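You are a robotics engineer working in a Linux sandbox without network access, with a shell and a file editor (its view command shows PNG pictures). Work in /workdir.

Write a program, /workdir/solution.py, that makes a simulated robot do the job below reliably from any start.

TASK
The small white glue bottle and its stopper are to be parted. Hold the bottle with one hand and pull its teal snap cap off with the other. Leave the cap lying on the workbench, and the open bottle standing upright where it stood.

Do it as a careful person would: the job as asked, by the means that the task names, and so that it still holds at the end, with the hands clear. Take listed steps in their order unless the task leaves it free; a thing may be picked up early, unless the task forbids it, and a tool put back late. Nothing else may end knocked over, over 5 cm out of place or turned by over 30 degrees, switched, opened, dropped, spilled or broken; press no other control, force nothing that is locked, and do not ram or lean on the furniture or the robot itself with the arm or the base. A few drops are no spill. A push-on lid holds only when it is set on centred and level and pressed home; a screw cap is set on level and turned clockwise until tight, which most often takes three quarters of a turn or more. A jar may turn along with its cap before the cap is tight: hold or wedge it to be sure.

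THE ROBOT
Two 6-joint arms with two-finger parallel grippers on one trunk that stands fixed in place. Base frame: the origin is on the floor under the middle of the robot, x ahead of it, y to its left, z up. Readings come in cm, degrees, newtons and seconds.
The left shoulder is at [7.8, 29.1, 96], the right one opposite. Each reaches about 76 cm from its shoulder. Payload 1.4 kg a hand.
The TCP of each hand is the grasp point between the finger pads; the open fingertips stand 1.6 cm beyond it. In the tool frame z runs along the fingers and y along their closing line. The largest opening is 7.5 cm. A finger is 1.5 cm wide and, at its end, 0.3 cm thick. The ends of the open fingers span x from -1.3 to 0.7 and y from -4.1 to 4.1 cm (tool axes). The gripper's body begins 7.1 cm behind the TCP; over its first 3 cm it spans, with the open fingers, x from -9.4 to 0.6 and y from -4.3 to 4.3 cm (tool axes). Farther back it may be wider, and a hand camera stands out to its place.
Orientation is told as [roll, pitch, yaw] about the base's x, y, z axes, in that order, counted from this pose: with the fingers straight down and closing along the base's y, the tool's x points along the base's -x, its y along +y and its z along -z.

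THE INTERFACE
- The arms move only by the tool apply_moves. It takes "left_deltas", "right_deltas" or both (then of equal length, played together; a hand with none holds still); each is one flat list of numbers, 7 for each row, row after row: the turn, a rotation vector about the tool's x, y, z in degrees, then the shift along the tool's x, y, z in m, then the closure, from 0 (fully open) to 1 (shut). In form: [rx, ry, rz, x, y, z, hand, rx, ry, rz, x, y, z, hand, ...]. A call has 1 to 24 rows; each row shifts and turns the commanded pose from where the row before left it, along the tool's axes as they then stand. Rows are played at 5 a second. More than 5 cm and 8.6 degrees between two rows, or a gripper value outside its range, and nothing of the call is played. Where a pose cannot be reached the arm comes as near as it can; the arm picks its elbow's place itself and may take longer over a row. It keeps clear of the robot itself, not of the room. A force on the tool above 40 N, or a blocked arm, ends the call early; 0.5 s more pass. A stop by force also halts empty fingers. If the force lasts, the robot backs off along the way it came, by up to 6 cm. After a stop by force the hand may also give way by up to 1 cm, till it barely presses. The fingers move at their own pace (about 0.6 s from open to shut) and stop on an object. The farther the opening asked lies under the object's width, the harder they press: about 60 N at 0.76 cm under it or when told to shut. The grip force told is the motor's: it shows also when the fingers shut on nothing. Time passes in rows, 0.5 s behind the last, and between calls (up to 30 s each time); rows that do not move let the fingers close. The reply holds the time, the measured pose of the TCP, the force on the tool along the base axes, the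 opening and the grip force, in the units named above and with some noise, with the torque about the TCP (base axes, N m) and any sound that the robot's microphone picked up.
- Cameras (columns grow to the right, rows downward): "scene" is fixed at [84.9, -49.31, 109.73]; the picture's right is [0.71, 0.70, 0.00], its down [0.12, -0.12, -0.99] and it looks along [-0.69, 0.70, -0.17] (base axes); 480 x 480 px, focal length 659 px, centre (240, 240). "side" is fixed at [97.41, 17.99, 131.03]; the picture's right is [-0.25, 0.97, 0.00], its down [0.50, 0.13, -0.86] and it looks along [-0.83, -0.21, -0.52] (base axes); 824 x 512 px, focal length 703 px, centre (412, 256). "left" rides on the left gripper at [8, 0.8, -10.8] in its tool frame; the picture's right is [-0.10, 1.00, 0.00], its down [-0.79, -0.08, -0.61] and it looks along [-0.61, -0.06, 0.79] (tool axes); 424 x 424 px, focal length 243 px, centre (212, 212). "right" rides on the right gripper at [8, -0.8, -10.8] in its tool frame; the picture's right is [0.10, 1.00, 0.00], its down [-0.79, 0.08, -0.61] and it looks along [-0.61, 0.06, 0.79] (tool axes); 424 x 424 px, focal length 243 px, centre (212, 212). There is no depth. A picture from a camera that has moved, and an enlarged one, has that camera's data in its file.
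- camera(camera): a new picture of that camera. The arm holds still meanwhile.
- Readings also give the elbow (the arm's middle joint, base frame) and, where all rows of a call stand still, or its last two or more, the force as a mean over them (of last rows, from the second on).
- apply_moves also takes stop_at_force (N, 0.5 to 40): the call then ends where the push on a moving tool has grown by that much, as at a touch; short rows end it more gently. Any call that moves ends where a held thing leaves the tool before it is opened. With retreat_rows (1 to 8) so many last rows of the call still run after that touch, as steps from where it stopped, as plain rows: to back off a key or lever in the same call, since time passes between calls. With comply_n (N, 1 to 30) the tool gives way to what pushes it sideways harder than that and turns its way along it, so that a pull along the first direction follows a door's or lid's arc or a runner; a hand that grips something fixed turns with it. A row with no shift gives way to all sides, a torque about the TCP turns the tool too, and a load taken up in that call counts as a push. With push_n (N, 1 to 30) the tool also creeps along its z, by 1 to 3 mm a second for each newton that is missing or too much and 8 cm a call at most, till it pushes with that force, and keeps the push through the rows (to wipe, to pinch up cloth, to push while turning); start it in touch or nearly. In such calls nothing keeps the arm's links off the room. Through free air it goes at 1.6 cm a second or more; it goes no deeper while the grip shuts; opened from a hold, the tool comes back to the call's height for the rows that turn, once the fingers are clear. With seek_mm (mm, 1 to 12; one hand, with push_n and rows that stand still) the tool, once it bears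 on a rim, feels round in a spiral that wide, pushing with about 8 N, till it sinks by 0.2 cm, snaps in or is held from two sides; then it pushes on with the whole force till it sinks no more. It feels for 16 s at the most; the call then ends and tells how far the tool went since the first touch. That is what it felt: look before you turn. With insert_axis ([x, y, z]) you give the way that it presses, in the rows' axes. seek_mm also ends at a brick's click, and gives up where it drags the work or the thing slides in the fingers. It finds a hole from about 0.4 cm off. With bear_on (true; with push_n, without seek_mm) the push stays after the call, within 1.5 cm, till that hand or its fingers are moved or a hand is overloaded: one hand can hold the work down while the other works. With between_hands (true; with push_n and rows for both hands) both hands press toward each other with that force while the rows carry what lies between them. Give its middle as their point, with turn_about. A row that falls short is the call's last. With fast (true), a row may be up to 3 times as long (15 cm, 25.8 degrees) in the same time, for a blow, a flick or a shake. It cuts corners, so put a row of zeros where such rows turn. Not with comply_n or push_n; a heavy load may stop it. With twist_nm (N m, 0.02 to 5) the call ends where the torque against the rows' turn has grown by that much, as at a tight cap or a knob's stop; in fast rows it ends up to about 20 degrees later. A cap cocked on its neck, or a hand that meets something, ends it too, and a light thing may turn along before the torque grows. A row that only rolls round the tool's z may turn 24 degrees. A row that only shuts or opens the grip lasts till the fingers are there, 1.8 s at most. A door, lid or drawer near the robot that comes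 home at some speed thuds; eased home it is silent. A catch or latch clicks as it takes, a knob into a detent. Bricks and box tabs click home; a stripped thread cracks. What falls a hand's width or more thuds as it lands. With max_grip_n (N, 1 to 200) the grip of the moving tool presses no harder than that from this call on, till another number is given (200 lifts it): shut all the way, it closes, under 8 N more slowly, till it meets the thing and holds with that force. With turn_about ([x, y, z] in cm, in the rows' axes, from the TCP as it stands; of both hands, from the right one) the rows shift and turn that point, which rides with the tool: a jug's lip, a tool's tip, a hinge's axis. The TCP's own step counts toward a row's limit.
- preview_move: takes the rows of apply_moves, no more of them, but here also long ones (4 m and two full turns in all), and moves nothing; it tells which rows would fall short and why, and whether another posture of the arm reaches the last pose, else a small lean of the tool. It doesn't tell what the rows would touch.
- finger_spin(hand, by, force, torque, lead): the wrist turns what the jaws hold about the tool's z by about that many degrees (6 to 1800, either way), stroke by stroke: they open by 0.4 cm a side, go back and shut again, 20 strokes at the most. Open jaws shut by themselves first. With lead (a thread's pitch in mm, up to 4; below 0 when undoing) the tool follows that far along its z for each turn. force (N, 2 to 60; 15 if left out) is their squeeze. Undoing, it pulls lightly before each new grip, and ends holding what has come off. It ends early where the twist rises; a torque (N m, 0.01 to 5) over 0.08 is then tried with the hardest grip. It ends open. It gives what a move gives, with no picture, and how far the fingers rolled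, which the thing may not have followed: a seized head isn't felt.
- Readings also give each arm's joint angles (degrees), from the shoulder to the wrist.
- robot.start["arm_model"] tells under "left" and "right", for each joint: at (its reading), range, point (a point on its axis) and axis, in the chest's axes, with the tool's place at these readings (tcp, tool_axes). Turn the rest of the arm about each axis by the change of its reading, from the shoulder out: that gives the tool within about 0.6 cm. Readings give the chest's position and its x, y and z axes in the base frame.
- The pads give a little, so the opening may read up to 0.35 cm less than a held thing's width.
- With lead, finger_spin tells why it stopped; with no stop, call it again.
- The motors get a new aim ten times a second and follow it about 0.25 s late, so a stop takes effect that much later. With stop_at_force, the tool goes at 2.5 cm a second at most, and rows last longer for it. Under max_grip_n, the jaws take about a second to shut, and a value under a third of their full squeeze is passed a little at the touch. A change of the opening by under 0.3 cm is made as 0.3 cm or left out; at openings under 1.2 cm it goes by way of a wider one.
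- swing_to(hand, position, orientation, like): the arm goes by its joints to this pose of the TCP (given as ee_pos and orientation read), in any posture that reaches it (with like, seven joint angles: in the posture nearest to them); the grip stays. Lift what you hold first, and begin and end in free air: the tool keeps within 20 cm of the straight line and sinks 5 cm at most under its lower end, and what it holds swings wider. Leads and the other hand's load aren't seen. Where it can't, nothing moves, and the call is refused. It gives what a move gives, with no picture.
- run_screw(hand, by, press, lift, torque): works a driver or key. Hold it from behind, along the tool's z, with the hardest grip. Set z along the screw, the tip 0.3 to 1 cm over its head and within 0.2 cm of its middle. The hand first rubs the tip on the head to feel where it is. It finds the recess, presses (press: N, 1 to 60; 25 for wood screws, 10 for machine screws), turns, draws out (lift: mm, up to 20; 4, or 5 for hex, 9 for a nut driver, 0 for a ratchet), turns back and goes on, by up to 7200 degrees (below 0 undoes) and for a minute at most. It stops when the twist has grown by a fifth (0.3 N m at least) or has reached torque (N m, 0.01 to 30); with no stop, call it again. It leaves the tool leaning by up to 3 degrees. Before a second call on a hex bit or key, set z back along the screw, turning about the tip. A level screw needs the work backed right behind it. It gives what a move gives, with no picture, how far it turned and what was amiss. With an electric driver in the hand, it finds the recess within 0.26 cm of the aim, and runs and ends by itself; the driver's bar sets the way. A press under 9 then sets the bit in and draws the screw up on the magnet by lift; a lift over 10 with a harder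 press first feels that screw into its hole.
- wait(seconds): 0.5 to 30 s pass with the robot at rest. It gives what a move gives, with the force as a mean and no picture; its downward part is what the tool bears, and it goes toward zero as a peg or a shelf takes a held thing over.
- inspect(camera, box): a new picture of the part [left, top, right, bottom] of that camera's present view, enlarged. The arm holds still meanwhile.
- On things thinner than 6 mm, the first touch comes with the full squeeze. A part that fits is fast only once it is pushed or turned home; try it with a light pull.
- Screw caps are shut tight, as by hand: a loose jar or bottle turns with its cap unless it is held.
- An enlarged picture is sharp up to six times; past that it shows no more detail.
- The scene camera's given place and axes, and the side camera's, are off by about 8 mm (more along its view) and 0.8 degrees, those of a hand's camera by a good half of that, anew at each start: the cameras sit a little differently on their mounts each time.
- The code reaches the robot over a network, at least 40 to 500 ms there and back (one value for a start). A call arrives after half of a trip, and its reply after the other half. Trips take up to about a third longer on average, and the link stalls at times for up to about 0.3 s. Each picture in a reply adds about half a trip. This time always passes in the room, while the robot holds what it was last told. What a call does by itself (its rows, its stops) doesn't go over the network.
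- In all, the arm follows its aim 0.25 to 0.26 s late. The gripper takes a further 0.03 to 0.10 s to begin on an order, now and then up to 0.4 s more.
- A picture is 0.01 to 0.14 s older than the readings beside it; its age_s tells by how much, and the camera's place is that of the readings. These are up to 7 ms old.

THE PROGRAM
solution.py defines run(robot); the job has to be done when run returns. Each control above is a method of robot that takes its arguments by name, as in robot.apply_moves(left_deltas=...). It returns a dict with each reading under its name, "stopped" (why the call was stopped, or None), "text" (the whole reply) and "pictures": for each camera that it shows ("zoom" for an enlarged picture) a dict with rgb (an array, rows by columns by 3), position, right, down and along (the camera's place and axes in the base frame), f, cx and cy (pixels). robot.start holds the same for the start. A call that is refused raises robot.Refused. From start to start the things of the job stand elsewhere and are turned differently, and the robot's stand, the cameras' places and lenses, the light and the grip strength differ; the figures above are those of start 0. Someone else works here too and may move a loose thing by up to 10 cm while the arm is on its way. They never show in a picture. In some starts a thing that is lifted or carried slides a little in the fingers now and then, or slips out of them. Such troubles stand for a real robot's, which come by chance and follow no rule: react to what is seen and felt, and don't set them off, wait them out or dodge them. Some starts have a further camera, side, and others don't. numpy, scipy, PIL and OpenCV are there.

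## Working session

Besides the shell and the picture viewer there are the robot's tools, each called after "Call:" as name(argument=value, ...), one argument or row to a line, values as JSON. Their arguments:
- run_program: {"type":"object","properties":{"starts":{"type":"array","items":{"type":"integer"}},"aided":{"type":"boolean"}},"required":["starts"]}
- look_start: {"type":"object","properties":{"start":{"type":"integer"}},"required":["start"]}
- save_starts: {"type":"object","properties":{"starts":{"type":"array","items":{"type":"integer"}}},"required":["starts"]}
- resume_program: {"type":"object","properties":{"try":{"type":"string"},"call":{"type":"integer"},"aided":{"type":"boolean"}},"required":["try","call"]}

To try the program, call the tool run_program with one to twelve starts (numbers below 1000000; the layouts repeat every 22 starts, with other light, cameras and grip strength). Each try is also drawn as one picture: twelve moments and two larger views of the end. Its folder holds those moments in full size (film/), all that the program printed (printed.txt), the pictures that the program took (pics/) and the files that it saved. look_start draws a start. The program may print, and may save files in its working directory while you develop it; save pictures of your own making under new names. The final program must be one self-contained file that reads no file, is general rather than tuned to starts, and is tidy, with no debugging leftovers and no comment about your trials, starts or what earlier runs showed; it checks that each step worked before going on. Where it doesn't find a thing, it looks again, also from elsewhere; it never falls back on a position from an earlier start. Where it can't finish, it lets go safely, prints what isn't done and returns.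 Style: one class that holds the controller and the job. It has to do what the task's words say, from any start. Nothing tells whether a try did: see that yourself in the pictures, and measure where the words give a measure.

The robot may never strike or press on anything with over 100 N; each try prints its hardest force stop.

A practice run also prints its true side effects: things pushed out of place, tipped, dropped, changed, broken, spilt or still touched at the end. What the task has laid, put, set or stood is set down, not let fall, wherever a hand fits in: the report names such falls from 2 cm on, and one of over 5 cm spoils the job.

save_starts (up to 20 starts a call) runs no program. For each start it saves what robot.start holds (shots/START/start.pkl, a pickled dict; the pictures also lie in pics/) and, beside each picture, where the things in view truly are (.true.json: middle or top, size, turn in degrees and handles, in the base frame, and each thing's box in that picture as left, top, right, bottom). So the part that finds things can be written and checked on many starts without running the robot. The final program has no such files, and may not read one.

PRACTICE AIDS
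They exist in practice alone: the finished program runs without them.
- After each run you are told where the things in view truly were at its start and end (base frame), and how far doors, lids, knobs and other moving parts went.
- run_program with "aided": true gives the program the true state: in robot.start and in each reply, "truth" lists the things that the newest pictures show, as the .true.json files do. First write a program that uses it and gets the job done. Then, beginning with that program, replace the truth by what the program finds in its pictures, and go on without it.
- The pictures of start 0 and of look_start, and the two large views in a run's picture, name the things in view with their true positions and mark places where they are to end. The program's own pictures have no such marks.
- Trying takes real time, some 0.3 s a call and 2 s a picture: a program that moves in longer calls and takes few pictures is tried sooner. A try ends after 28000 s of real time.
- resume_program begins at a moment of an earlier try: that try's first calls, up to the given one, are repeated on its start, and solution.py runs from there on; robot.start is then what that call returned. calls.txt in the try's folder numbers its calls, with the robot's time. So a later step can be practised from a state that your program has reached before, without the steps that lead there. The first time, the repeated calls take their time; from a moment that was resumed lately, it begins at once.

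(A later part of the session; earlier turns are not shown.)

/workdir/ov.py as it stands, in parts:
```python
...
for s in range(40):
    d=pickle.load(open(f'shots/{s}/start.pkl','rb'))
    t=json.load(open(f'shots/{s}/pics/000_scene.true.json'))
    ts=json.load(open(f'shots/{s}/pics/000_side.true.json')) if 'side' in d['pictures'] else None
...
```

View /workdir/pics/m_scene0.png

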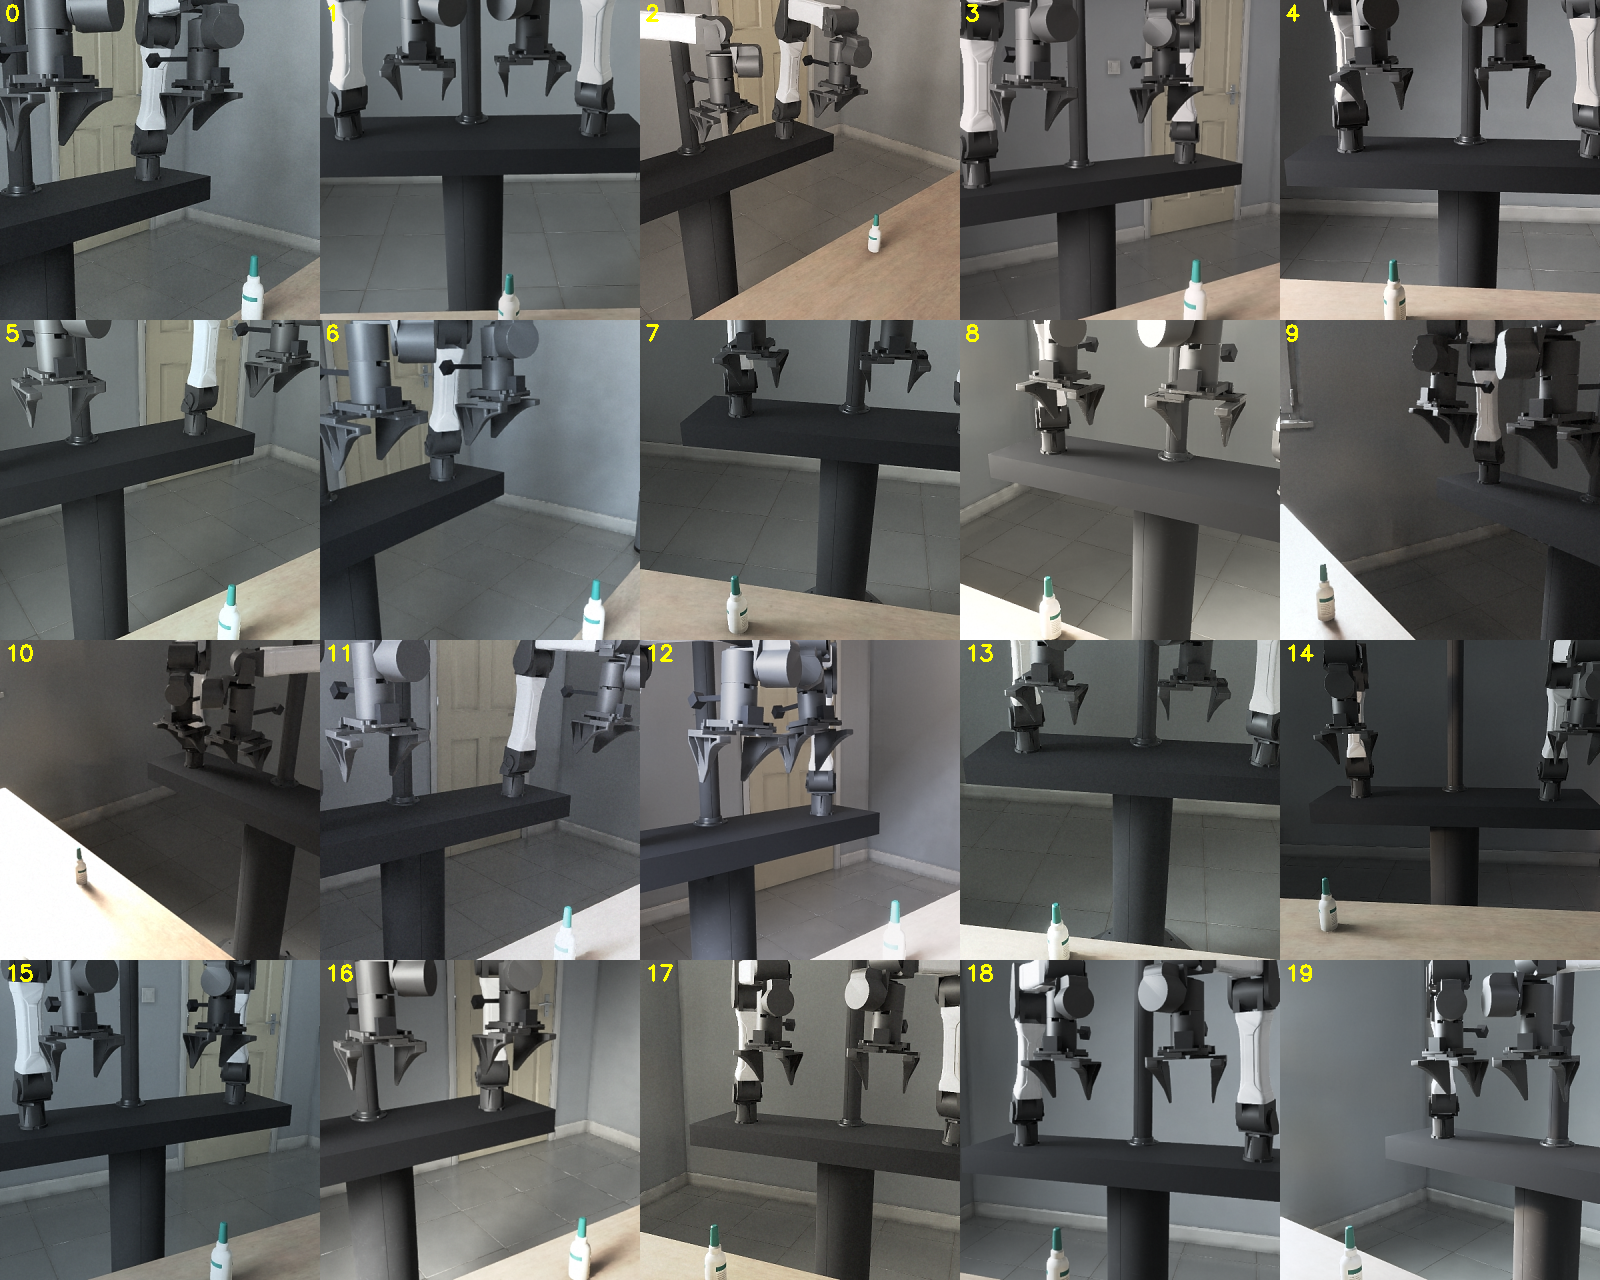

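View /workdir/pics/m_side0.png

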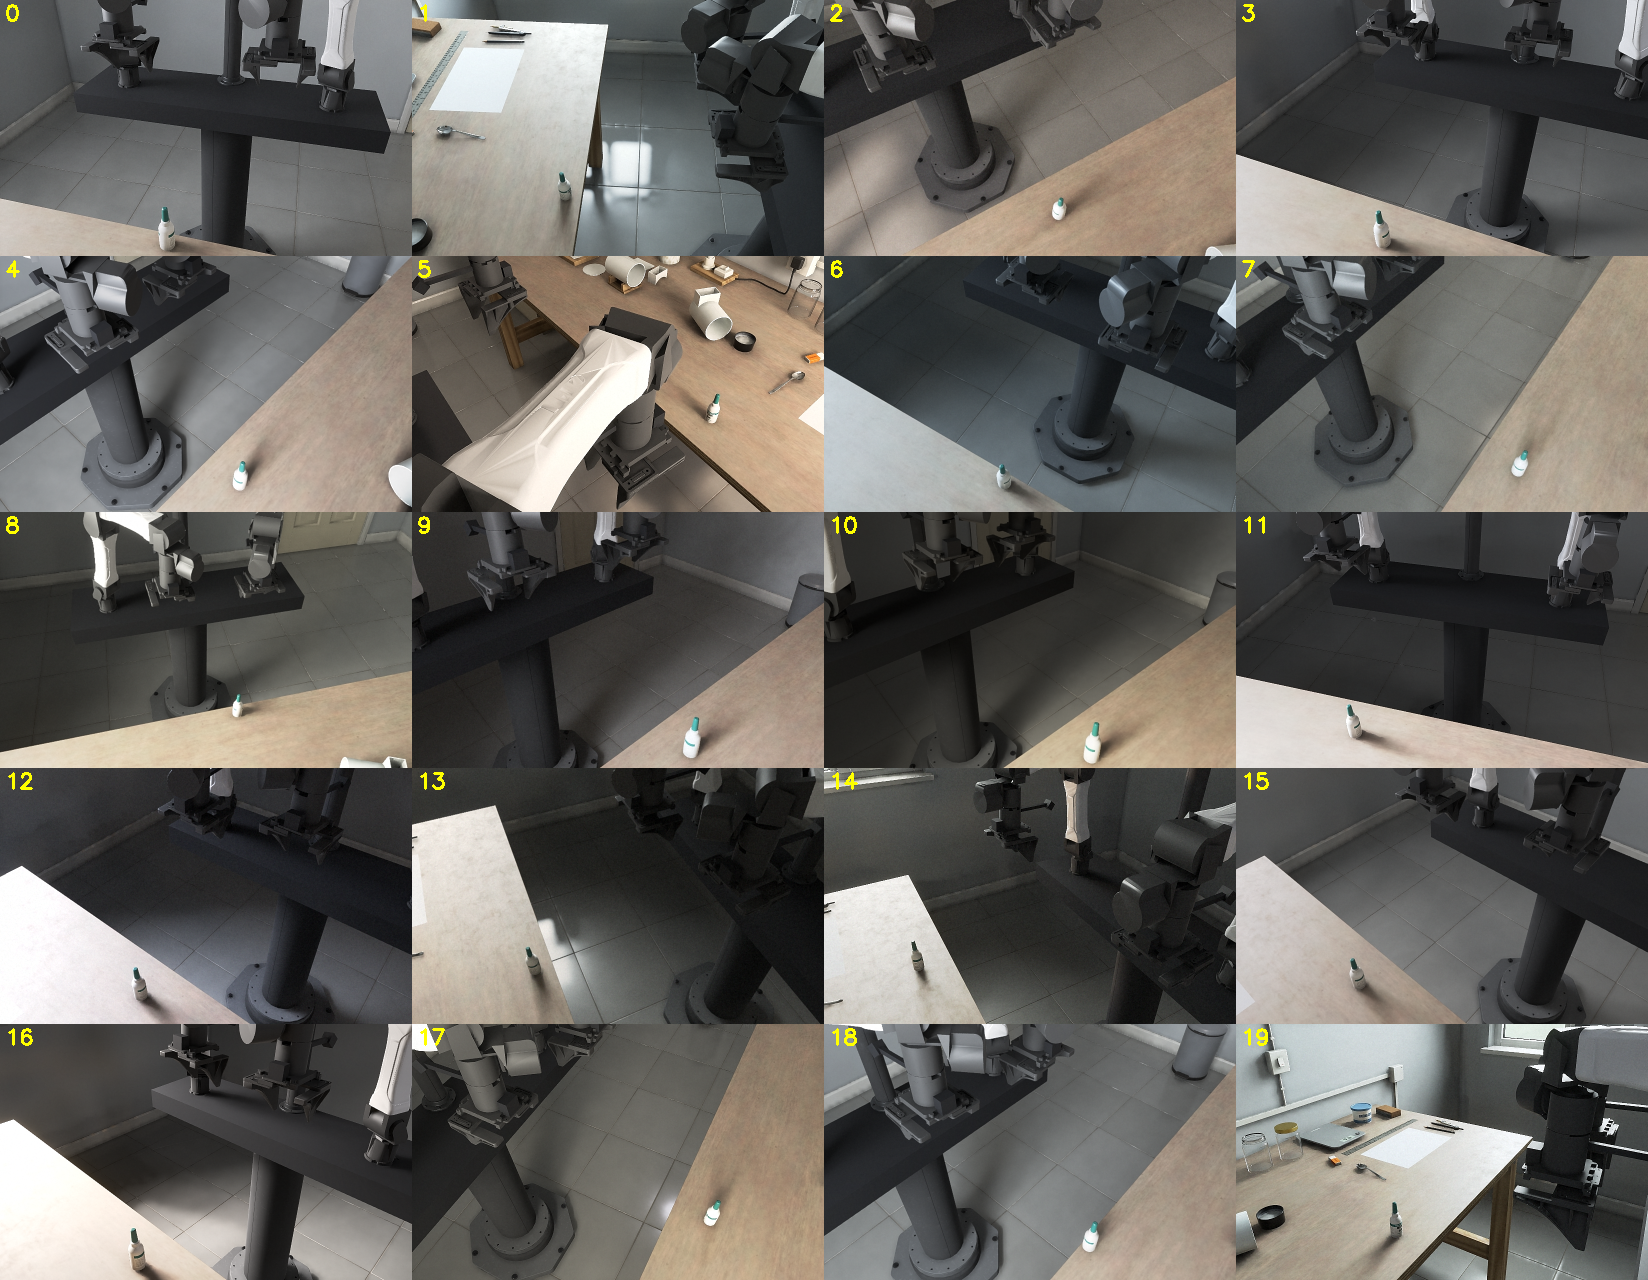

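```bash
cd /workdir && cat > kin.py <<'E'
import numpy as np,pickle
from scipy.spatial.transform import Rotation as Rot
from scipy.optimize import least_squares
R0=np.diag([-1.,1,-1])
def rv(v): return Rot.from_rotvec(v).as_matrix()
class Arm:
    def __init__(s,m,chest=(0,0,96)):
        k=[0,1,3,4,5,6]
        s.at=np.array(m['at'])[k]; s.rng=np.array(m['range'])[k]
        s.pt=np.array(m['point'])[k]+chest; s.ax=np.array(m['axis'])[k]; s.ax/=np.linalg.norm(s.ax,axis=1)[:,None]
        s.tcp=np.array(m['tcp'])+chest; s.R=np.array(m['tool_axes']).T
    def fk(s,q,full=False):
        R=np.eye(3);t=np.zeros(3);P=[];A=[]
        for i in range(6):
            P.append(R@s.pt[i]+t);A.append(R@s.ax[i])
            r=rv(s.ax[i]*np.radians(q[i]-s.at[i]))
            t=t+R@(s.pt[i]-r@s.pt[i]);R=R@r
        if full: return R@s.tcp+t,R@s.R,np.array(P),np.array(A)
        return R@s.tcp+t,R@s.R
    def ik(s,p,R,q0=None,margin=3):
        q=np.array(s.at if q0 is None else q0,float)
        for it in range(60):
            t,Rr,P,A=s.fk(q,True)
            e=np.r_[p-t,20*Rot.from_matrix(R@Rr.T).as_rotvec()]
            if np.linalg.norm(e)<.01:break
            J=np.vstack([np.cross(A,t-P).T,20*A.T])
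            d=np.degrees(J.T@np.linalg.solve(J@J.T+.5*np.eye(6),e))
            d*=min(1,15/np.abs(d).max())
            q=np.clip(q+d,s.rng[:,0]+margin,s.rng[:,1]-margin)
        return q,np.linalg.norm(e)
def pose(head,th):
    return rv([0,0,np.radians(head)])@rv([0,-np.radians(th),0])@R0
if __name__=='__main__':
    d=pickle.load(open('shots/0/start.pkl','rb'))
    L=Arm(d['arm_model']['left']);Rr=Arm(d['arm_model']['right'])
    print(pose(0,90))
    np.set_printoptions(precision=1,suppress=True)
    for q in([0,0,90,0,90,0],[0,90,2,0,90,0],[0,90,175,0,90,0]):
        print(q,*Rr.fk(q,True)[:3],sep='\n')
    # right arm radial reach
    for z in(81,86):
      for th in(30,40,50,60,70,80):
        out=[]
        for off in(0,15,30,45,60):
            best=0;q=None
            for r in np.arange(45,80,.5):
                q2,e=Rr.ik(np.array([6+r,-30,z]),pose(off,th),q)
                if e<.05: best=r;q=q2
                elif best: break
            out.append((off,best))
        print(z,th,out)
E
python3 kin.py
```

```text
[[-2.22044605e-16  0.00000000e+00  1.00000000e+00]
 [ 0.00000000e+00  1.00000000e+00  0.00000000e+00]
 [-1.00000000e+00  0.00000000e+00 -2.22044605e-16]]
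[0, 0, 90, 0, 90, 0]
[ 56.5 -30.  124. ]
[[ 0.  0.  1.]
 [-0.  1. -0.]
 [-1. -0.  0.]]
[[  6.  -30.   91.9]
 [  8.  -30.   96. ]
 [  8.  -30.  122.4]
 [ 32.5 -30.  128.4]
 [ 39.9 -30.  132.4]
 [ 43.4 -30.  128.4]]
[0, 90, 2, 0, 90, 0]
[ 83.  -30.   95.9]
[[-0.  0.  1.]
 [-0.  1. -0.]
 [-1. -0. -0.]]
[[  6.  -30.   91.9]
 [  8.  -30.   96. ]
 [ 34.4 -30.   96. ]
 [ 59.1 -30.  101.1]
 [ 66.6 -30.  104.8]
 [ 70.  -30.  100.8]]
[0, 90, 175, 0, 90, 0]
[-13.8 -30.   90.2]
[[-0.1 -0.  -1. ]
 [-0.   1.  -0. ]
 [ 1.   0.  -0.1]]
[[  6.  -30.   91.9]
 [  8.  -30.   96. ]
 [ 34.4 -30.   96. ]
 [ 10.5 -30.   87.9]
 [  3.5 -30.   83.3]
 [ -0.4 -30.   86.9]]
81 30 [(0, np.float64(61.0)), (15, np.float64(60.5)), (30, np.float64(60.0)), (45, np.float64(58.5)), (60, np.float64(56.5))]
81 40 [(0, np.float64(65.0)), (15, np.float64(64.5)), (30, np.float64(63.5)), (45, np.float64(61.5)), (60, np.float64(58.5))]
81 50 [(0, np.float64(69.0)), (15, np.float64(68.5)), (30, np.float64(67.0)), (45, np.float64(64.0)), (60, np.float64(60.5))]
81 60 [(0, np.float64(72.0)), (15, np.float64(71.5)), (30, np.float64(69.5)), (45, np.float64(66.5)), (60, np.float64(62.0))]
81 70 [(0, np.float64(74.5)), (15, np.float64(74.0)), (30, np.float64(72.0)), (45, np.float64(69.0)), (60, np.float64(64.0))]
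81 80 [(0, np.float64(76.0)), (15, np.float64(75.0)), (30, np.float64(73.5)), (45, np.float64(70.0)), (60, np.float64(66.0))]
86 30 [(0, np.float64(60.0)), (15, np.float64(59.5)), (30, np.float64(59.0)), (45, np.float64(57.5)), (60, np.float64(55.5))]
86 40 [(0, np.float64(64.5)), (15, np.float64(64.0)), (30, np.float64(62.5)), (45, np.float64(60.5)), (60, np.float64(57.5))]
86 50 [(0, np.float64(68.5)), (15, np.float64(67.5)), (30, np.float64(66.0)), (45, np.float64(63.5)), (60, np.float64(59.5))]
86 60 [(0, np.float64(71.5)), (15, np.float64(71.0)), (30, np.float64(69.5)), (45, np.float64(66.0)), (60, np.float64(61.5))]
86 70 [(0, np.float64(74.5)), (15, np.float64(74.0)), (30, np.float64(72.0)), (45, np.float64(68.5)), (60, np.float64(63.5))]
86 80 [(0, np.float64(76.5)), (15, np.float64(75.5)), (30, np.float64(73.5)), (45, np.float64(70.5)), (60, np.float64(66.0))]
```

```bash
cd /workdir && cat > lib0.py <<'E'
import numpy as np, cv2, pickle
from scipy.spatial.transform import Rotation as Rot
np.set_printoptions(precision=2,suppress=True,linewidth=200)
R0=np.diag([-1.,1,-1])
def rv(v): return Rot.from_rotvec(v).as_matrix()
def pose(head,th): return rv([0,0,np.radians(head)])@rv([0,-np.radians(th),0])@R0
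class C:
    def __init__(s,robot):
        s.r=robot; s.last=robot.start; s.log=[]
        s.cmd={h:s.meas(h) for h in('left','right')}; s.g={'left':0.,'right':0.}
    def meas(s,h):
        return np.array(s.last[h+'_ee_pos'],float),Rot.from_euler('xyz',s.last[h+'_orientation'],degrees=True).as_matrix()@R0
    def rep(s,h,tag=''):
        p,R=s.meas(h);cp,cR=s.cmd[h];l=s.last
        print(tag,h,'t=%.1f'%l['clock'],'p',p,'err',p-cp,np.degrees(Rot.from_matrix(R@cR.T).as_rotvec()),'F',l[h+'_ft_force'],'gap',l[h+'_finger_gap'],l[h+'_finger_force'],'q',l[h+'_joint angles'],l['stopped'])
    def go(s,tg,step=2.5,deg=6,hold=0,**kw):
        n=1
        for h,(p,R) in tg.items():
            cp,cR=s.cmd[h]
            n=max(n,int(np.ceil(np.linalg.norm(p-cp)/step)),int(np.ceil(np.degrees(Rot.from_matrix(cR.T@R).magnitude())/deg)))
        rows={}
        for h,(p,R) in tg.items():
            cp,cR=s.cmd[h];w=Rot.from_matrix(cR.T@R).as_rotvec()/n;d=(np.array(p)-cp)/n
            rows[h]=[[*np.degrees(w),*((cR@rv(w*i)).T@d/100),s.g[h]] for i in range(n)]+[[0]*6+[s.g[h]]]*hold
            s.cmd[h]=(np.array(p,float),R)
        for i in range(0,n+hold,24):
            s.last=s.r.apply_moves(**{h+'_deltas':[float(x) for r in rows[h][i:i+24] for x in r] for h in rows},**kw)
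            if s.last['stopped']: print(s.last['text']);break
        for h in tg: s.rep(h)
    def grip(s,h,g,n=1,**kw):
        s.g[h]=g
        s.last=s.r.apply_moves(**{h+'_deltas':([0]*6+[g])*n},**kw); s.rep(h,'grip')
    def pic(s,c,box=None):
        r=s.r.camera(camera=c) if box is None else s.r.inspect(camera=c,box=[int(b) for b in box])
        return list(r['pictures'].values())[0]
def proj(pic,p):
    d=np.array(p)-pic['position'];z=d@pic['along']
    return np.array([pic['cx']+pic['f']*(d@pic['right'])/z,pic['cy']+pic['f']*(d@pic['down'])/z])
E
cat > exp1.py <<'E'
def run(robot):
    c=C(robot)
    print(robot.start.get('truth'))
    c.grip('right',0); print(c.last['text']); print(c.last.keys(), list(c.last['pictures']))
    c.grip('right',0,3)
    sc=robot.start['pictures']['scene']
    b=np.array([55.8,0,78])
    # side profile for the scene camera
    R=pose(44,55); p=np.array([50,-7,90.])
    c.go({'right':(p,R)}); print(c.last['text'])
    c.grip('right',0,3)
    u=proj(sc,p-R[:,2]*8)
    c.pic('scene'); c.pic('scene',[u[0]-150,max(0,u[1]-150),u[0]+150,min(480,u[1]+150)])
    c.pic('side')
    r=robot.camera(camera='right'); print(r['text'],r.keys())
    r=robot.inspect(camera='right',box=[106,106,318,318]); print(r['text'],{k:(v if k!='rgb' else v.shape) for k,v in r['pictures']['zoom'].items()})
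    c.grip('right',1)
    c.pic('right');c.pic('side')
    c.grip('right',0)
    R=pose(31,52); p=b+[0,0,4.5]-np.array([np.cos(.54),np.sin(.54),0])*6
    c.go({'right':(p,R)}); c.grip('right',0,3)
    c.pic('right');c.pic('scene');c.pic('side')
    print(robot.preview_move(left_deltas=[0,-50,0,-.6,0,0,0])['text'])
E
cat lib0.py exp1.py > solution.py
```

```text
(no output)
```

Call:
run_program(
  starts=[0],
  aided=true,
)

```text
start 0: the program ran to its end; ended at 18 s after 19 calls; force stops 0; side effects: none; picture: runs/004_start0/film.png
truly, at the start (base frame, cm): instant glue bottle middle [55.8, 0.0, 82.3], turned -90.0 degrees; glue cap middle [55.8, 0.0, 86.0], turned -90.0 degrees
truly, at the end (base frame, cm): instant glue bottle middle [55.8, 0.0, 82.3], turned -90.0 degrees; glue cap middle [55.8, 0.0, 86.0], turned -90.0 degrees; small powder cup middle [86.0, 12.8, 79.6], turned -90.0 degrees; teaspoon middle [88.0, -16.5, 78.7], turned -8.0 degrees
right joints allow a turn about the tool's z of", 'chest position', 'chest axes', 'truth', 'pictures']) []
grip right t=2.3 p [ 29.71 -15.89 102.52] err [ 0.01 -0.01  0.  ] [0. 0. 0.] F [-0.2, -0.3, 0.1] gap 7.51 0.1 q [26.8, 9.1, 0.0, 84.2, 85.6, 90.2, 26.7] None
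 right t=5.5 p [50.02 -6.75 90.42] err [0.02 0.25 0.42] [ 0.13 -0.3  -0.06] F [-2.9, 0.0, 1.4] gap 7.51 0.1 q [23.3, 20.9, 0.0, 113.1, -7.6, 73.2, -12.2] None
clock: 5.5
left_ee_pos: [29.72, 15.19, 102.27]
left_orientation: [-0.6, 0.0, 0.0]
left_ft_force: [0.1, 0.7, 0.0]
left_torque: [0.0, 0.0, 0.0]
left_finger_gap: 7.51
left_finger_force: 0.0
left_joint angles: [27.5, 10.5, 0.0, 83.4, 85.8, 89.5, 27.5]
left_elbow: [12.0, 26.89, 121.98]
right_ee_pos: [50.02, -6.75, 90.42]
right_orientation: [-0.2, -55.3, 44.1]
right_ft_force: [-2.9, 0.0, 1.4]
right_torque: [-0.05, 0.1, -0.11]
right_finger_gap: 7.51
right_finger_force: 0.1
right_joint angles: [23.3, 20.9, 0.0, 113.1, -7.6, 73.2, -12.2]
right_elbow: [16.5, -25.48, 120.7]
right joints allow a turn about the tool's z of: [130.0, -100.0]
chest position: [-0.0, 0.02, 96.0]
chest axes: [[1.0, 0.0, 0.0], [0.0, 1.0, 0.0], [0.0, 0.0, 1.0]]
grip right t=6.9 p [50.01 -6.76 90.41] err [0.01 0.24 0.41] [ 0.13 -0.3  -0.06] F [-1.1, -0.1, 2.3] gap 7.51 0.1 q [23.3, 20.9, 0.0, 113.2, -7.6, 73.2, -12.2] None
taken dict_keys(['stopped', 'text', 'taken', 'truth', 'pictures'])
2.00 times; it has an f, cx and cy of its own {'position': array([ 40.92, -16.67,  90.  ]), 'right': array([-0.73,  0.68, -0.08]), 'down': array([-0.09,  0.02,  1.  ]), 'along': array([0.68, 0.73, 0.05]), 'f': 486.0, 'cx': 212.0, 'cy': 212.0, 'age_s': 0.021, 'rgb': (424, 424, 3)}
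grip right t=10.8 p [50.06 -6.75 90.35] err [0.06 0.25 0.35] [ 0.23 -0.48 -0.05] F [0.3, 0.3, 1.5] gap 0.0 46.2 q [23.3, 21.1, 0.0, 113.4, -8.2, 73.2, -12.2] None
grip right t=13.1 p [50.05 -6.75 90.33] err [0.05 0.25 0.33] [ 0.23 -0.48 -0.05] F [-0.1, -0.1, 1.2] gap 7.51 0.1 q [23.3, 21.1, 0.0, 113.4, -8.2, 73.2, -12.2] None
 right t=14.7 p [50.52 -2.97 82.67] err [-0.13  0.11  0.17] [-0.31  0.04  0.19] F [-6.1, -5.0, 2.2] gap 7.51 0.1 q [31.3, 34.7, 0.0, 110.6, -17.1, 90.2, -0.1] None
grip right t=16.1 p [50.52 -2.96 82.68] err [-0.13  0.12  0.18] [-0.31  0.04  0.29] F [-3.1, -2.6, 1.2] gap 7.51 0.0 q [31.3, 34.7, 0.0, 110.6, -17.1, 90.2, -0.2] None
left hand would fall short: row 1 (row 1: joint 4 at its end (1 is at the shoulder); short by 40.9 cm and 34.0 degrees; no clear posture reaches the last pose from here)
```

```bash
cd /workdir && ls runs/004_start0 runs/004_start0/pics; head -c 2500 runs/004_start0/printed.txt; cat runs/004_start0/calls.txt | cut -c1-150
```

```text
runs/004_start0:
calls.txt
film
film.png
pics
printed.txt
solution.py

runs/004_start0/pics:
000_left.json
000_left.png
000_right.json
000_right.png
000_scene.json
000_scene.png
000_side.json
000_side.png
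006_scene.json
006_scene.png
007_zoom.json
007_zoom.png
008_side.json
008_side.png
009_right.json
009_right.png
010_zoom.json
010_zoom.png
012_right.json
012_right.png
013_side.json
013_side.png
018_right.json
018_right.png
019_scene.json
019_scene.png
020_side.json
020_side.png
[{'name': 'instant glue bottle', 'centre': [55.8, 0.0, 82.3], 'size': [2.8, 2.8, 8.6], 'yaw': -90.0, 'tilt': 0, 'foot_top_z': [78.0, 86.6]}, {'name': 'glue cap', 'centre': [55.8, 0.0, 86.0], 'size': [1.4, 1.4, 2.8], 'yaw': -90.0, 'tilt': 0, 'foot_top_z': [84.6, 87.4]}]
grip right t=0.9 p [ 29.71 -15.89 102.52] err [ 0.01 -0.01  0.  ] [0. 0. 0.] F [0.0, -0.5, -1.0] gap 7.51 0.0 q [26.8, 9.1, 0.0, 84.2, 85.6, 90.2, 26.7] None
clock: 0.9
left_ee_pos: [29.72, 15.2, 102.27]
left_orientation: [-0.6, 0.0, 0.0]
left_ft_force: [0.8, 0.3, 1.0]
left_mean force: [0.69, -0.18, 0.25]
left_torque: [-0.03, 0.01, 0.03]
left_finger_gap: 7.51
left_finger_force: 0.1
left_joint angles: [27.5, 10.5, 0.0, 83.4, 85.8, 89.5, 27.5]
left_elbow: [12.0, 26.89, 121.98]
right_ee_pos: [29.71, -15.89, 102.52]
right_orientation: [0.3, -1.1, 0.1]
right_ft_force: [0.0, -0.5, -1.0]
right_mean force: [-0.04, 0.17, 0.28]
right_torque: [0.03, 0.0, 0.01]
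right_finger_gap: 7.51
right_finger_force: 0.0
right_joint angles: [26.8, 9.1, 0.0, 84.2, 85.6, 90.2, 26.7]
right_elbow: [11.51, -27.19, 122.11]
right joints allow a turn about the tool's z of: [90.0, -150.0]
chest position: [-0.0, 0.02, 96.0]
chest axes: [[1.0, 0.0, 0.0], [0.0, 1.0, 0.0], [0.0, 0.0, 1.0]]
dict_keys(['stopped', 'text', 'clock', 'left_ee_pos', 'left_orientation', 'left_ft_force', 'left_mean force', 'left_torque', 'left_finger_gap', 'left_finger_force', 'left_joint angles', 'left_elbow', 'right_ee_pos', 'right_orientation', 'right_ft_force', 'right_mean force', 'right_torque', 'right_finger_gap', 'right_finger_force', 'right_joint angles', 'right_elbow', "right joints allow a turn about the tool's z of", 'chest position', 'chest axes', 'truth', 'pictures']) []
grip right t=2.3 p [ 29.71 -15.89 102.52] err [ 0.01 -0.01  0.  ] [0. 0. 0.] F [-0.2, -0.3, 0.1] gap 7.51 0.1 q [26.8, 9.1, 0.0, 84.2, 85.6, 90.2, 26.7] None
 right t=5.5 p [50.02 -6.75 90.42] err [0.02 0.25 0.42] [ 0.13 -0.3  -0.06] F [-2.9, 0.0, 1.4] gap 7.51 0.1 q [23.3, 20.9, 0.0, 113.1, -7.6, 73.2, -12.2] None
clock: 5.5
left_ee_pos: [29.72, 15.19, 102.27]
left_orientation: [-0.6, 0.0, 0.0]
left_ft_force: [0.1, 0.7, 0.0]
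left_torque: [0.0, 0.0, 0.0]
left_finger_gap: 7.51
left_finger_force: 0.0
left_joint angles: [27.5, 10.5, 0.0, 83.4, 85.8, 89.5, 27.5]
left_elbow: [12.0, 26.89, 121.98]
right_ee_pos: [50.02, -6.75, 90.42]
right_orientation: [-0.2, -55.3, 44.1]
right_ft_force: [-2.9, 0.0, 1.4]
right_torque: [-0.05, 0.1, -0.11]
right_finger_gap: 7.51
right_finger_force: 0.1 0.9 s apply_moves
2 2.3 s apply_moves
3 5.5 s apply_moves
4 6.9 s apply_moves
5 7.2 s camera
6 7.6 s inspect
7 8.1 s camera
8 8.5 s camera
9 8.9 s inspect
10 10.8 s apply_moves
11 11.2 s camera
12 11.6 s camera
13 13.1 s apply_moves
14 14.7 s apply_moves
15 16.1 s apply_moves
16 16.4 s camera
17 16.8 s camera
18 17.2 s camera
19 17.6 s preview_move
```

View /workdir/runs/004_start0/film.png

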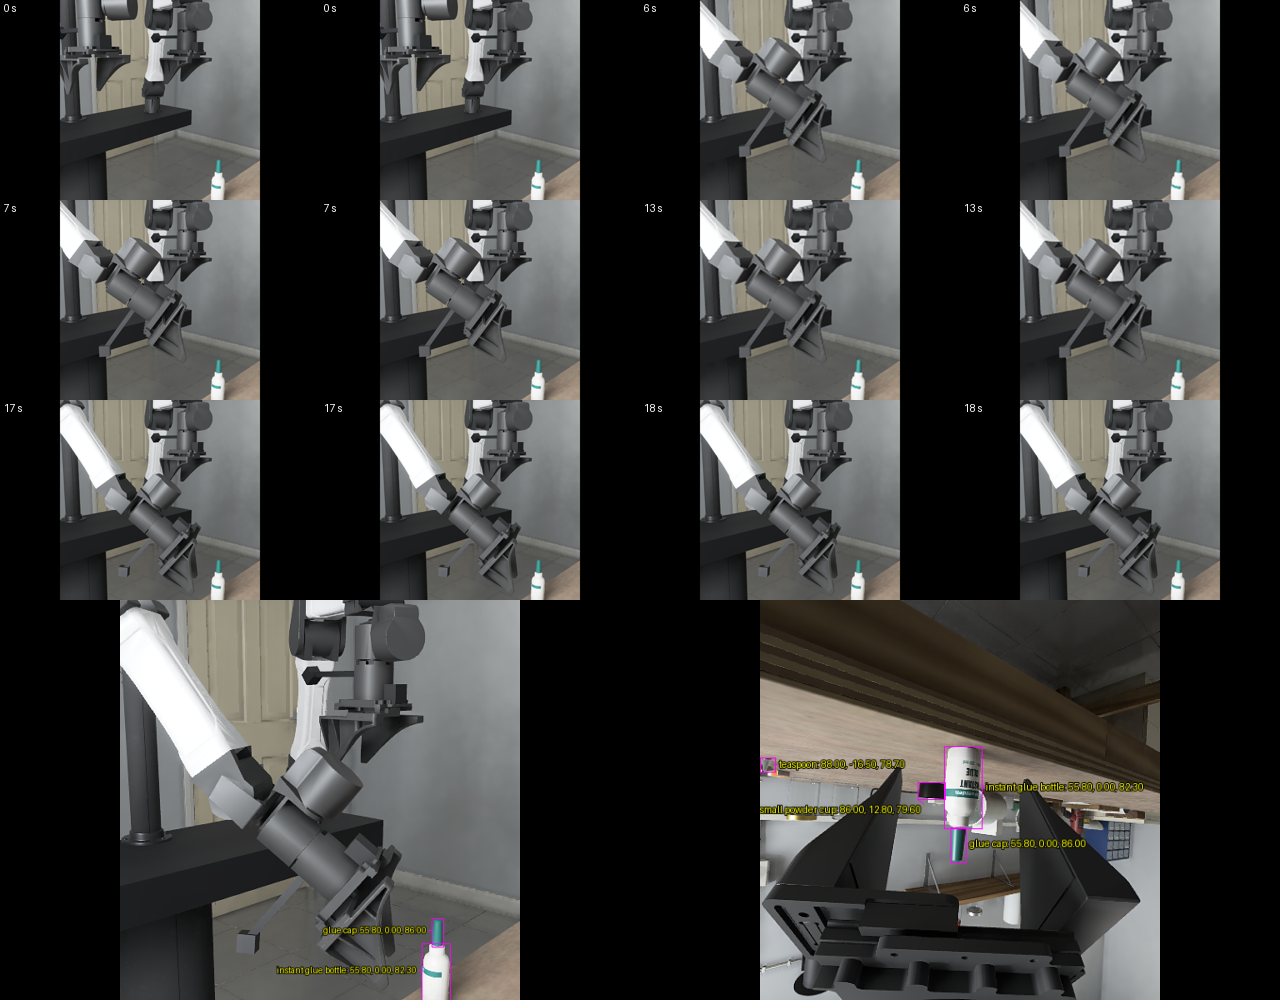

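```bash
cd /workdir && cat > mont.py <<'E'
import sys,cv2,numpy as np
# usage: mont.py out height percol files...   (suffix :r rotates 180)
out,h,n=sys.argv[1],int(sys.argv[2]),int(sys.argv[3])
ims=[]
for f in sys.argv[4:]:
    r=f.endswith(':r');f=f[:-2] if r else f
    im=cv2.imread(f)
    if r: im=im[::-1,::-1].copy()
    im=cv2.resize(im,(int(im.shape[1]*h/im.shape[0]),h),interpolation=cv2.INTER_AREA if h<im.shape[0] else cv2.INTER_CUBIC)
    cv2.putText(im,f.split('/')[-3][-12:]+'/'+f.split('/')[-1][:-4] if f.count('/')>1 else f,(3,14),0,.45,(0,255,255),1)
    ims.append(im)
rows=[np.hstack(ims[i:i+n]) for i in range(0,len(ims),n)]
W=max(r.shape[1] for r in rows)
cv2.imwrite(out,np.vstack([np.pad(r,((0,0),(0,W-r.shape[1]),(0,0))) for r in rows]))
E
P=runs/004_start0/pics; python3 mont.py pics/a.png 560 3 $P/007_zoom.png $P/009_right.png $P/012_right.png $P/018_right.png $P/008_side.png
```

```text
(no output)
```

View /workdir/pics/a.png

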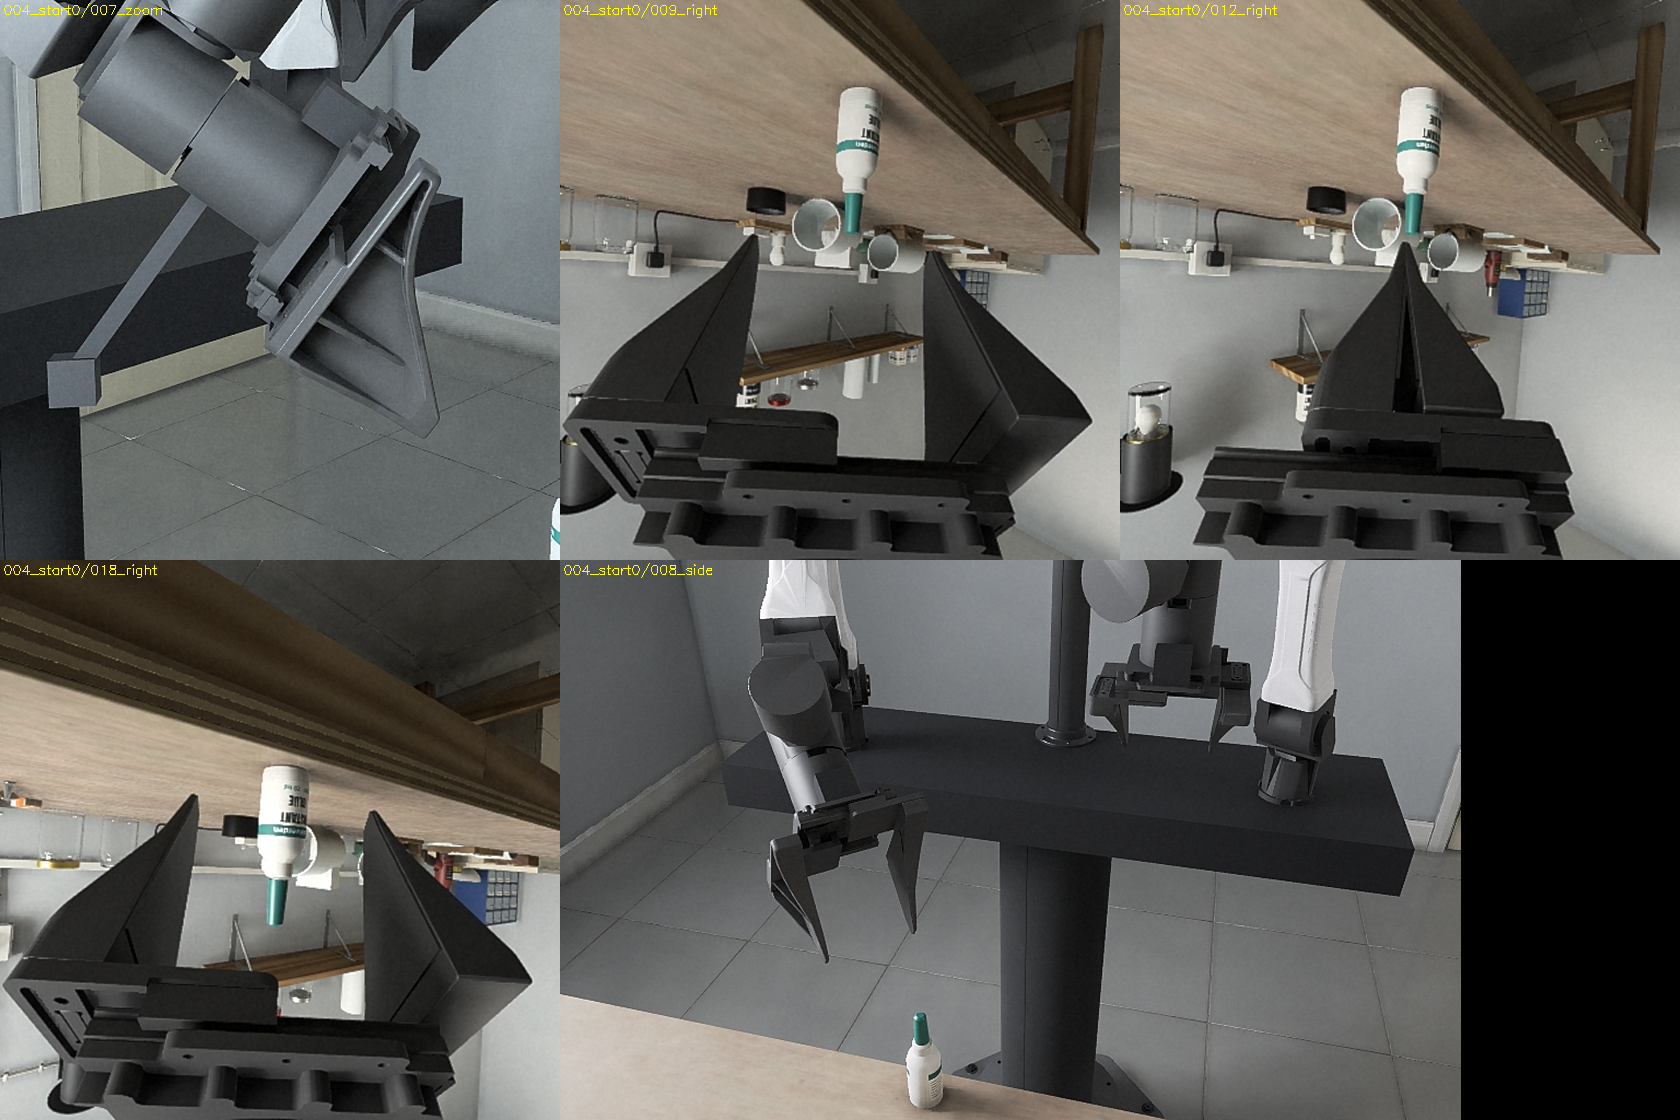

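```bash
cd /workdir && cat > g1.py <<'E'
import json,cv2,numpy as np
from lib0 import *
P='runs/004_start0/pics/'
j={k:np.array(v) for k,v in json.load(open(P+'007_zoom.json')).items()}
im=cv2.resize(cv2.imread(P+'007_zoom.png'),None,fx=2,fy=2,interpolation=cv2.INTER_CUBIC)
p=np.array([50.01,-6.76,90.41]);R=Rot.from_euler('xyz',[-.2,-55.3,44.1],degrees=True).as_matrix()@R0
for x in range(-10,10,2):
  for z in range(-20,3,2):
    u=proj(j,p+R@[x,-3.9,z])*2
    cv2.circle(im,tuple(map(int,u)),2,(0,255,255) if x or z else (0,0,255),-1)
    if x==0 or z==0 or z==-10: cv2.putText(im,f'{x},{z}',tuple(map(int,u+3)),0,.35,(0,255,0),1)
cv2.imwrite('pics/a.png',im)
import pickle
# bench edge from the scene picture
for s in range(22):
    d=pickle.load(open(f'shots/{s}/start.pkl','rb'));t=json.load(open(f'shots/{s}/pics/000_scene.true.json'))['things'][0]['centre']
    out=[]
    for c in('scene','side'):
        pic=d['pictures'][c];g=pic['rgb'].astype(float).sum(2)
        xs=np.arange(t[0]-16,t[0]+2,.2);best=None
        v=[]
        for x in xs:
            a=[]
            for y in np.r_[t[1]-25:t[1]+25:1.]:
                u=proj(pic,[x,y,78])
                a.append(g[int(u[1]),int(u[0])] if 0<=u[0]<g.shape[1] and 0<=u[1]<g.shape[0] else np.nan)
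            v.append(a)
        v=np.array(v);dv=np.nan_to_num(v[3:]-v[:-3]).sum(1)
        out.append(round(xs[np.argmax(dv)]+.3,1))
    print(s,t[:2],out, 'L %.1f R %.1f'%(np.hypot(t[0]-6,t[1]-30),np.hypot(t[0]-6,t[1]+30)))
E
python3 g1.py
```

```text
0 [55.8, 0.0] [np.float64(51.9), np.float64(52.5)] L 58.1 R 58.1
1 [61.7, 5.0] [np.float64(59.8), np.float64(58.4)] L 61.1 R 65.8
2 [62.0, 8.8] [np.float64(53.1), np.float64(52.7)] L 59.9 R 68.1
3 [67.0, -13.0] [np.float64(57.9), np.float64(58.5)] L 74.6 R 63.3
4 [62.0, -8.6] [np.float64(52.1), np.float64(53.7)] L 68.0 R 59.9
5 [67.0, -11.3] [np.float64(57.7), np.float64(57.7)] L 73.7 R 63.8
6 [60.3, 0.0] [np.float64(59.8), np.float64(58.2)] L 62.0 R 62.0
7 [72.0, -9.6] [np.float64(62.1), np.float64(63.1)] L 77.0 R 69.1
8 [55.8, 5.0] [np.float64(52.3), np.float64(52.9)] L 55.7 R 60.9
9 [67.0, 0.2] [np.float64(58.5), np.float64(58.3)] L 67.9 R 68.1
10 [67.0, -5.3] [np.float64(56.9), np.float64(58.5)] L 70.5 R 65.8
11 [62.0, -12.5] [np.float64(53.5), np.float64(51.3)] L 70.3 R 58.7
12 [62.0, -9.4] [np.float64(54.9), np.float64(52.9)] L 68.5 R 59.7
13 [67.3, -5.0] [np.float64(64.2), np.float64(57.0)] L 70.6 R 66.2
14 [67.0, -17.9] [np.float64(58.5), np.float64(59.1)] L 77.6 R 62.2
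15 [67.0, -17.1] [np.float64(56.9), np.float64(57.7)] L 77.1 R 62.3
16 [62.0, 7.6] [np.float64(53.9), np.float64(53.7)] L 60.3 R 67.5
17 [72.0, 3.0] [np.float64(64.3), np.float64(63.7)] L 71.3 R 73.8
18 [59.6, 5.0] [np.float64(60.3), np.float64(57.7)] L 59.1 R 64.0
19 [67.0, 3.4] [np.float64(59.7), np.float64(57.3)] L 66.5 R 69.5
20 [72.0, -8.1] [np.float64(63.7), np.float64(63.5)] L 76.2 R 69.5
21 [62.0, -17.1] [np.float64(52.7), np.float64(51.5)] L 73.2 R 57.5
```

View /workdir/pics/a.png

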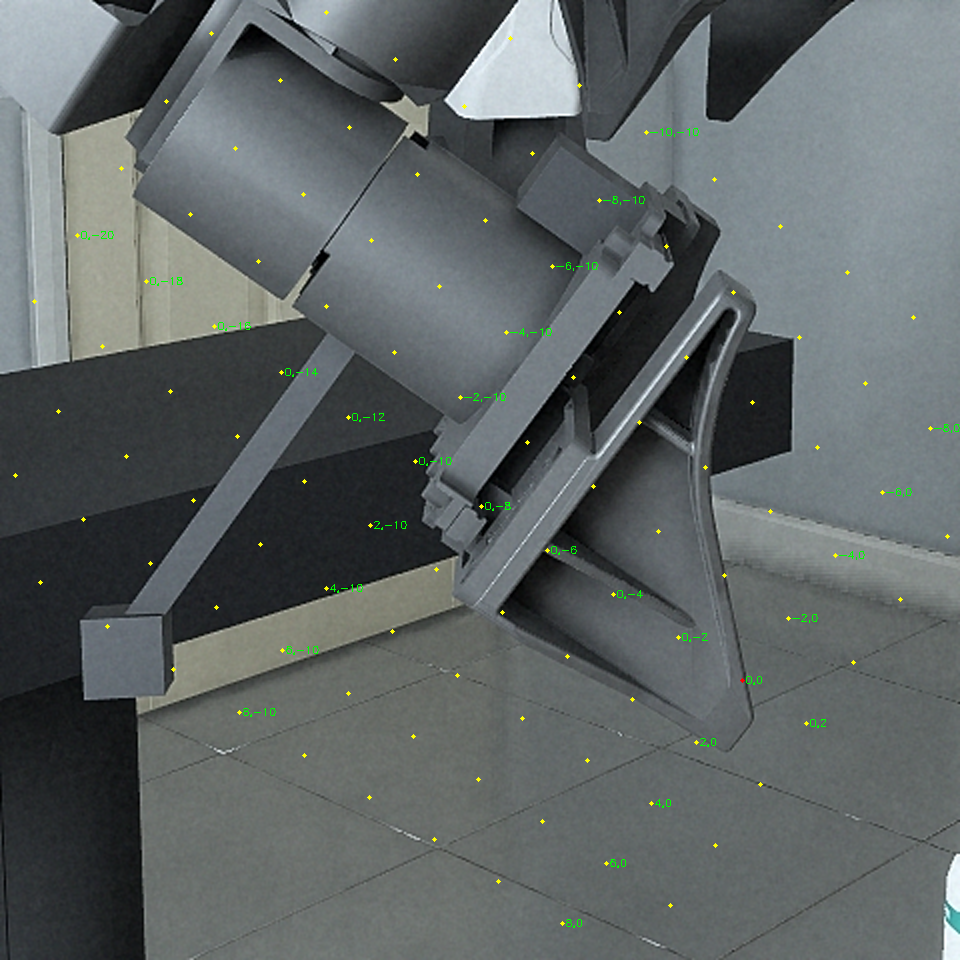

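```bash
cd /workdir && cat > exp2.py <<'E'
def prev(c,h,p,R):
    cp,cR=c.cmd[h]
    row=[*np.degrees(Rot.from_matrix(cR.T@R).as_rotvec()),*(cR.T@(p-cp)/100),c.g[h]]
    return c.r.preview_move(**{h+'_deltas':[float(x) for x in row]})
def run(robot):
    c=C(robot)
    sc=robot.start['pictures']['scene']
    def shot(h):
        p,R=c.meas(h);u=proj(sc,p+R@[-2.5,0,-4])
        c.pic('scene',[max(0,u[0]-100),max(0,u[1]-100),min(480,u[0]+100),min(480,u[1]+100)])
        saved.append((p,R))
    saved=[]
    c.go({'left':(np.array([30,30,102.]),R0)})
    c.grip('right',.6)
    # look along tool x and tool z
    c.go({'right':(np.array([42,-12,94.]),pose(-45,9))});shot('right')
    c.go({'right':(np.array([52,-22,104.]),pose(-45,99))});shot('right')
    c.go({'right':(np.array([46,-6,92.]),pose(44,60))});shot('right')
    pickle.dump(saved,open('saved.pkl','wb'))
    A=np.array([50,0,92.])
    c.go({'right':(A,pose(45,75))})
    c.grip('left',.55)
    for hd,th in((-45,70),(-90,70)):
        d=np.array([np.cos(np.radians(hd)),np.sin(np.radians(hd)),0])
        R=pose(hd,th)
        c.go({'left':(A+[0,0,4.5]-d*12,R)})
        for dz in(6,4.5,3,1.5):
          for k in(3,1.5,0,-1.5):
            r=prev(c,'left',A+[0,0,dz]-d*k,R);print(hd,th,dz,k,r['text'])
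    print(r)
E
cat lib0.py exp2.py > solution.py
```

```text
(no output)
```

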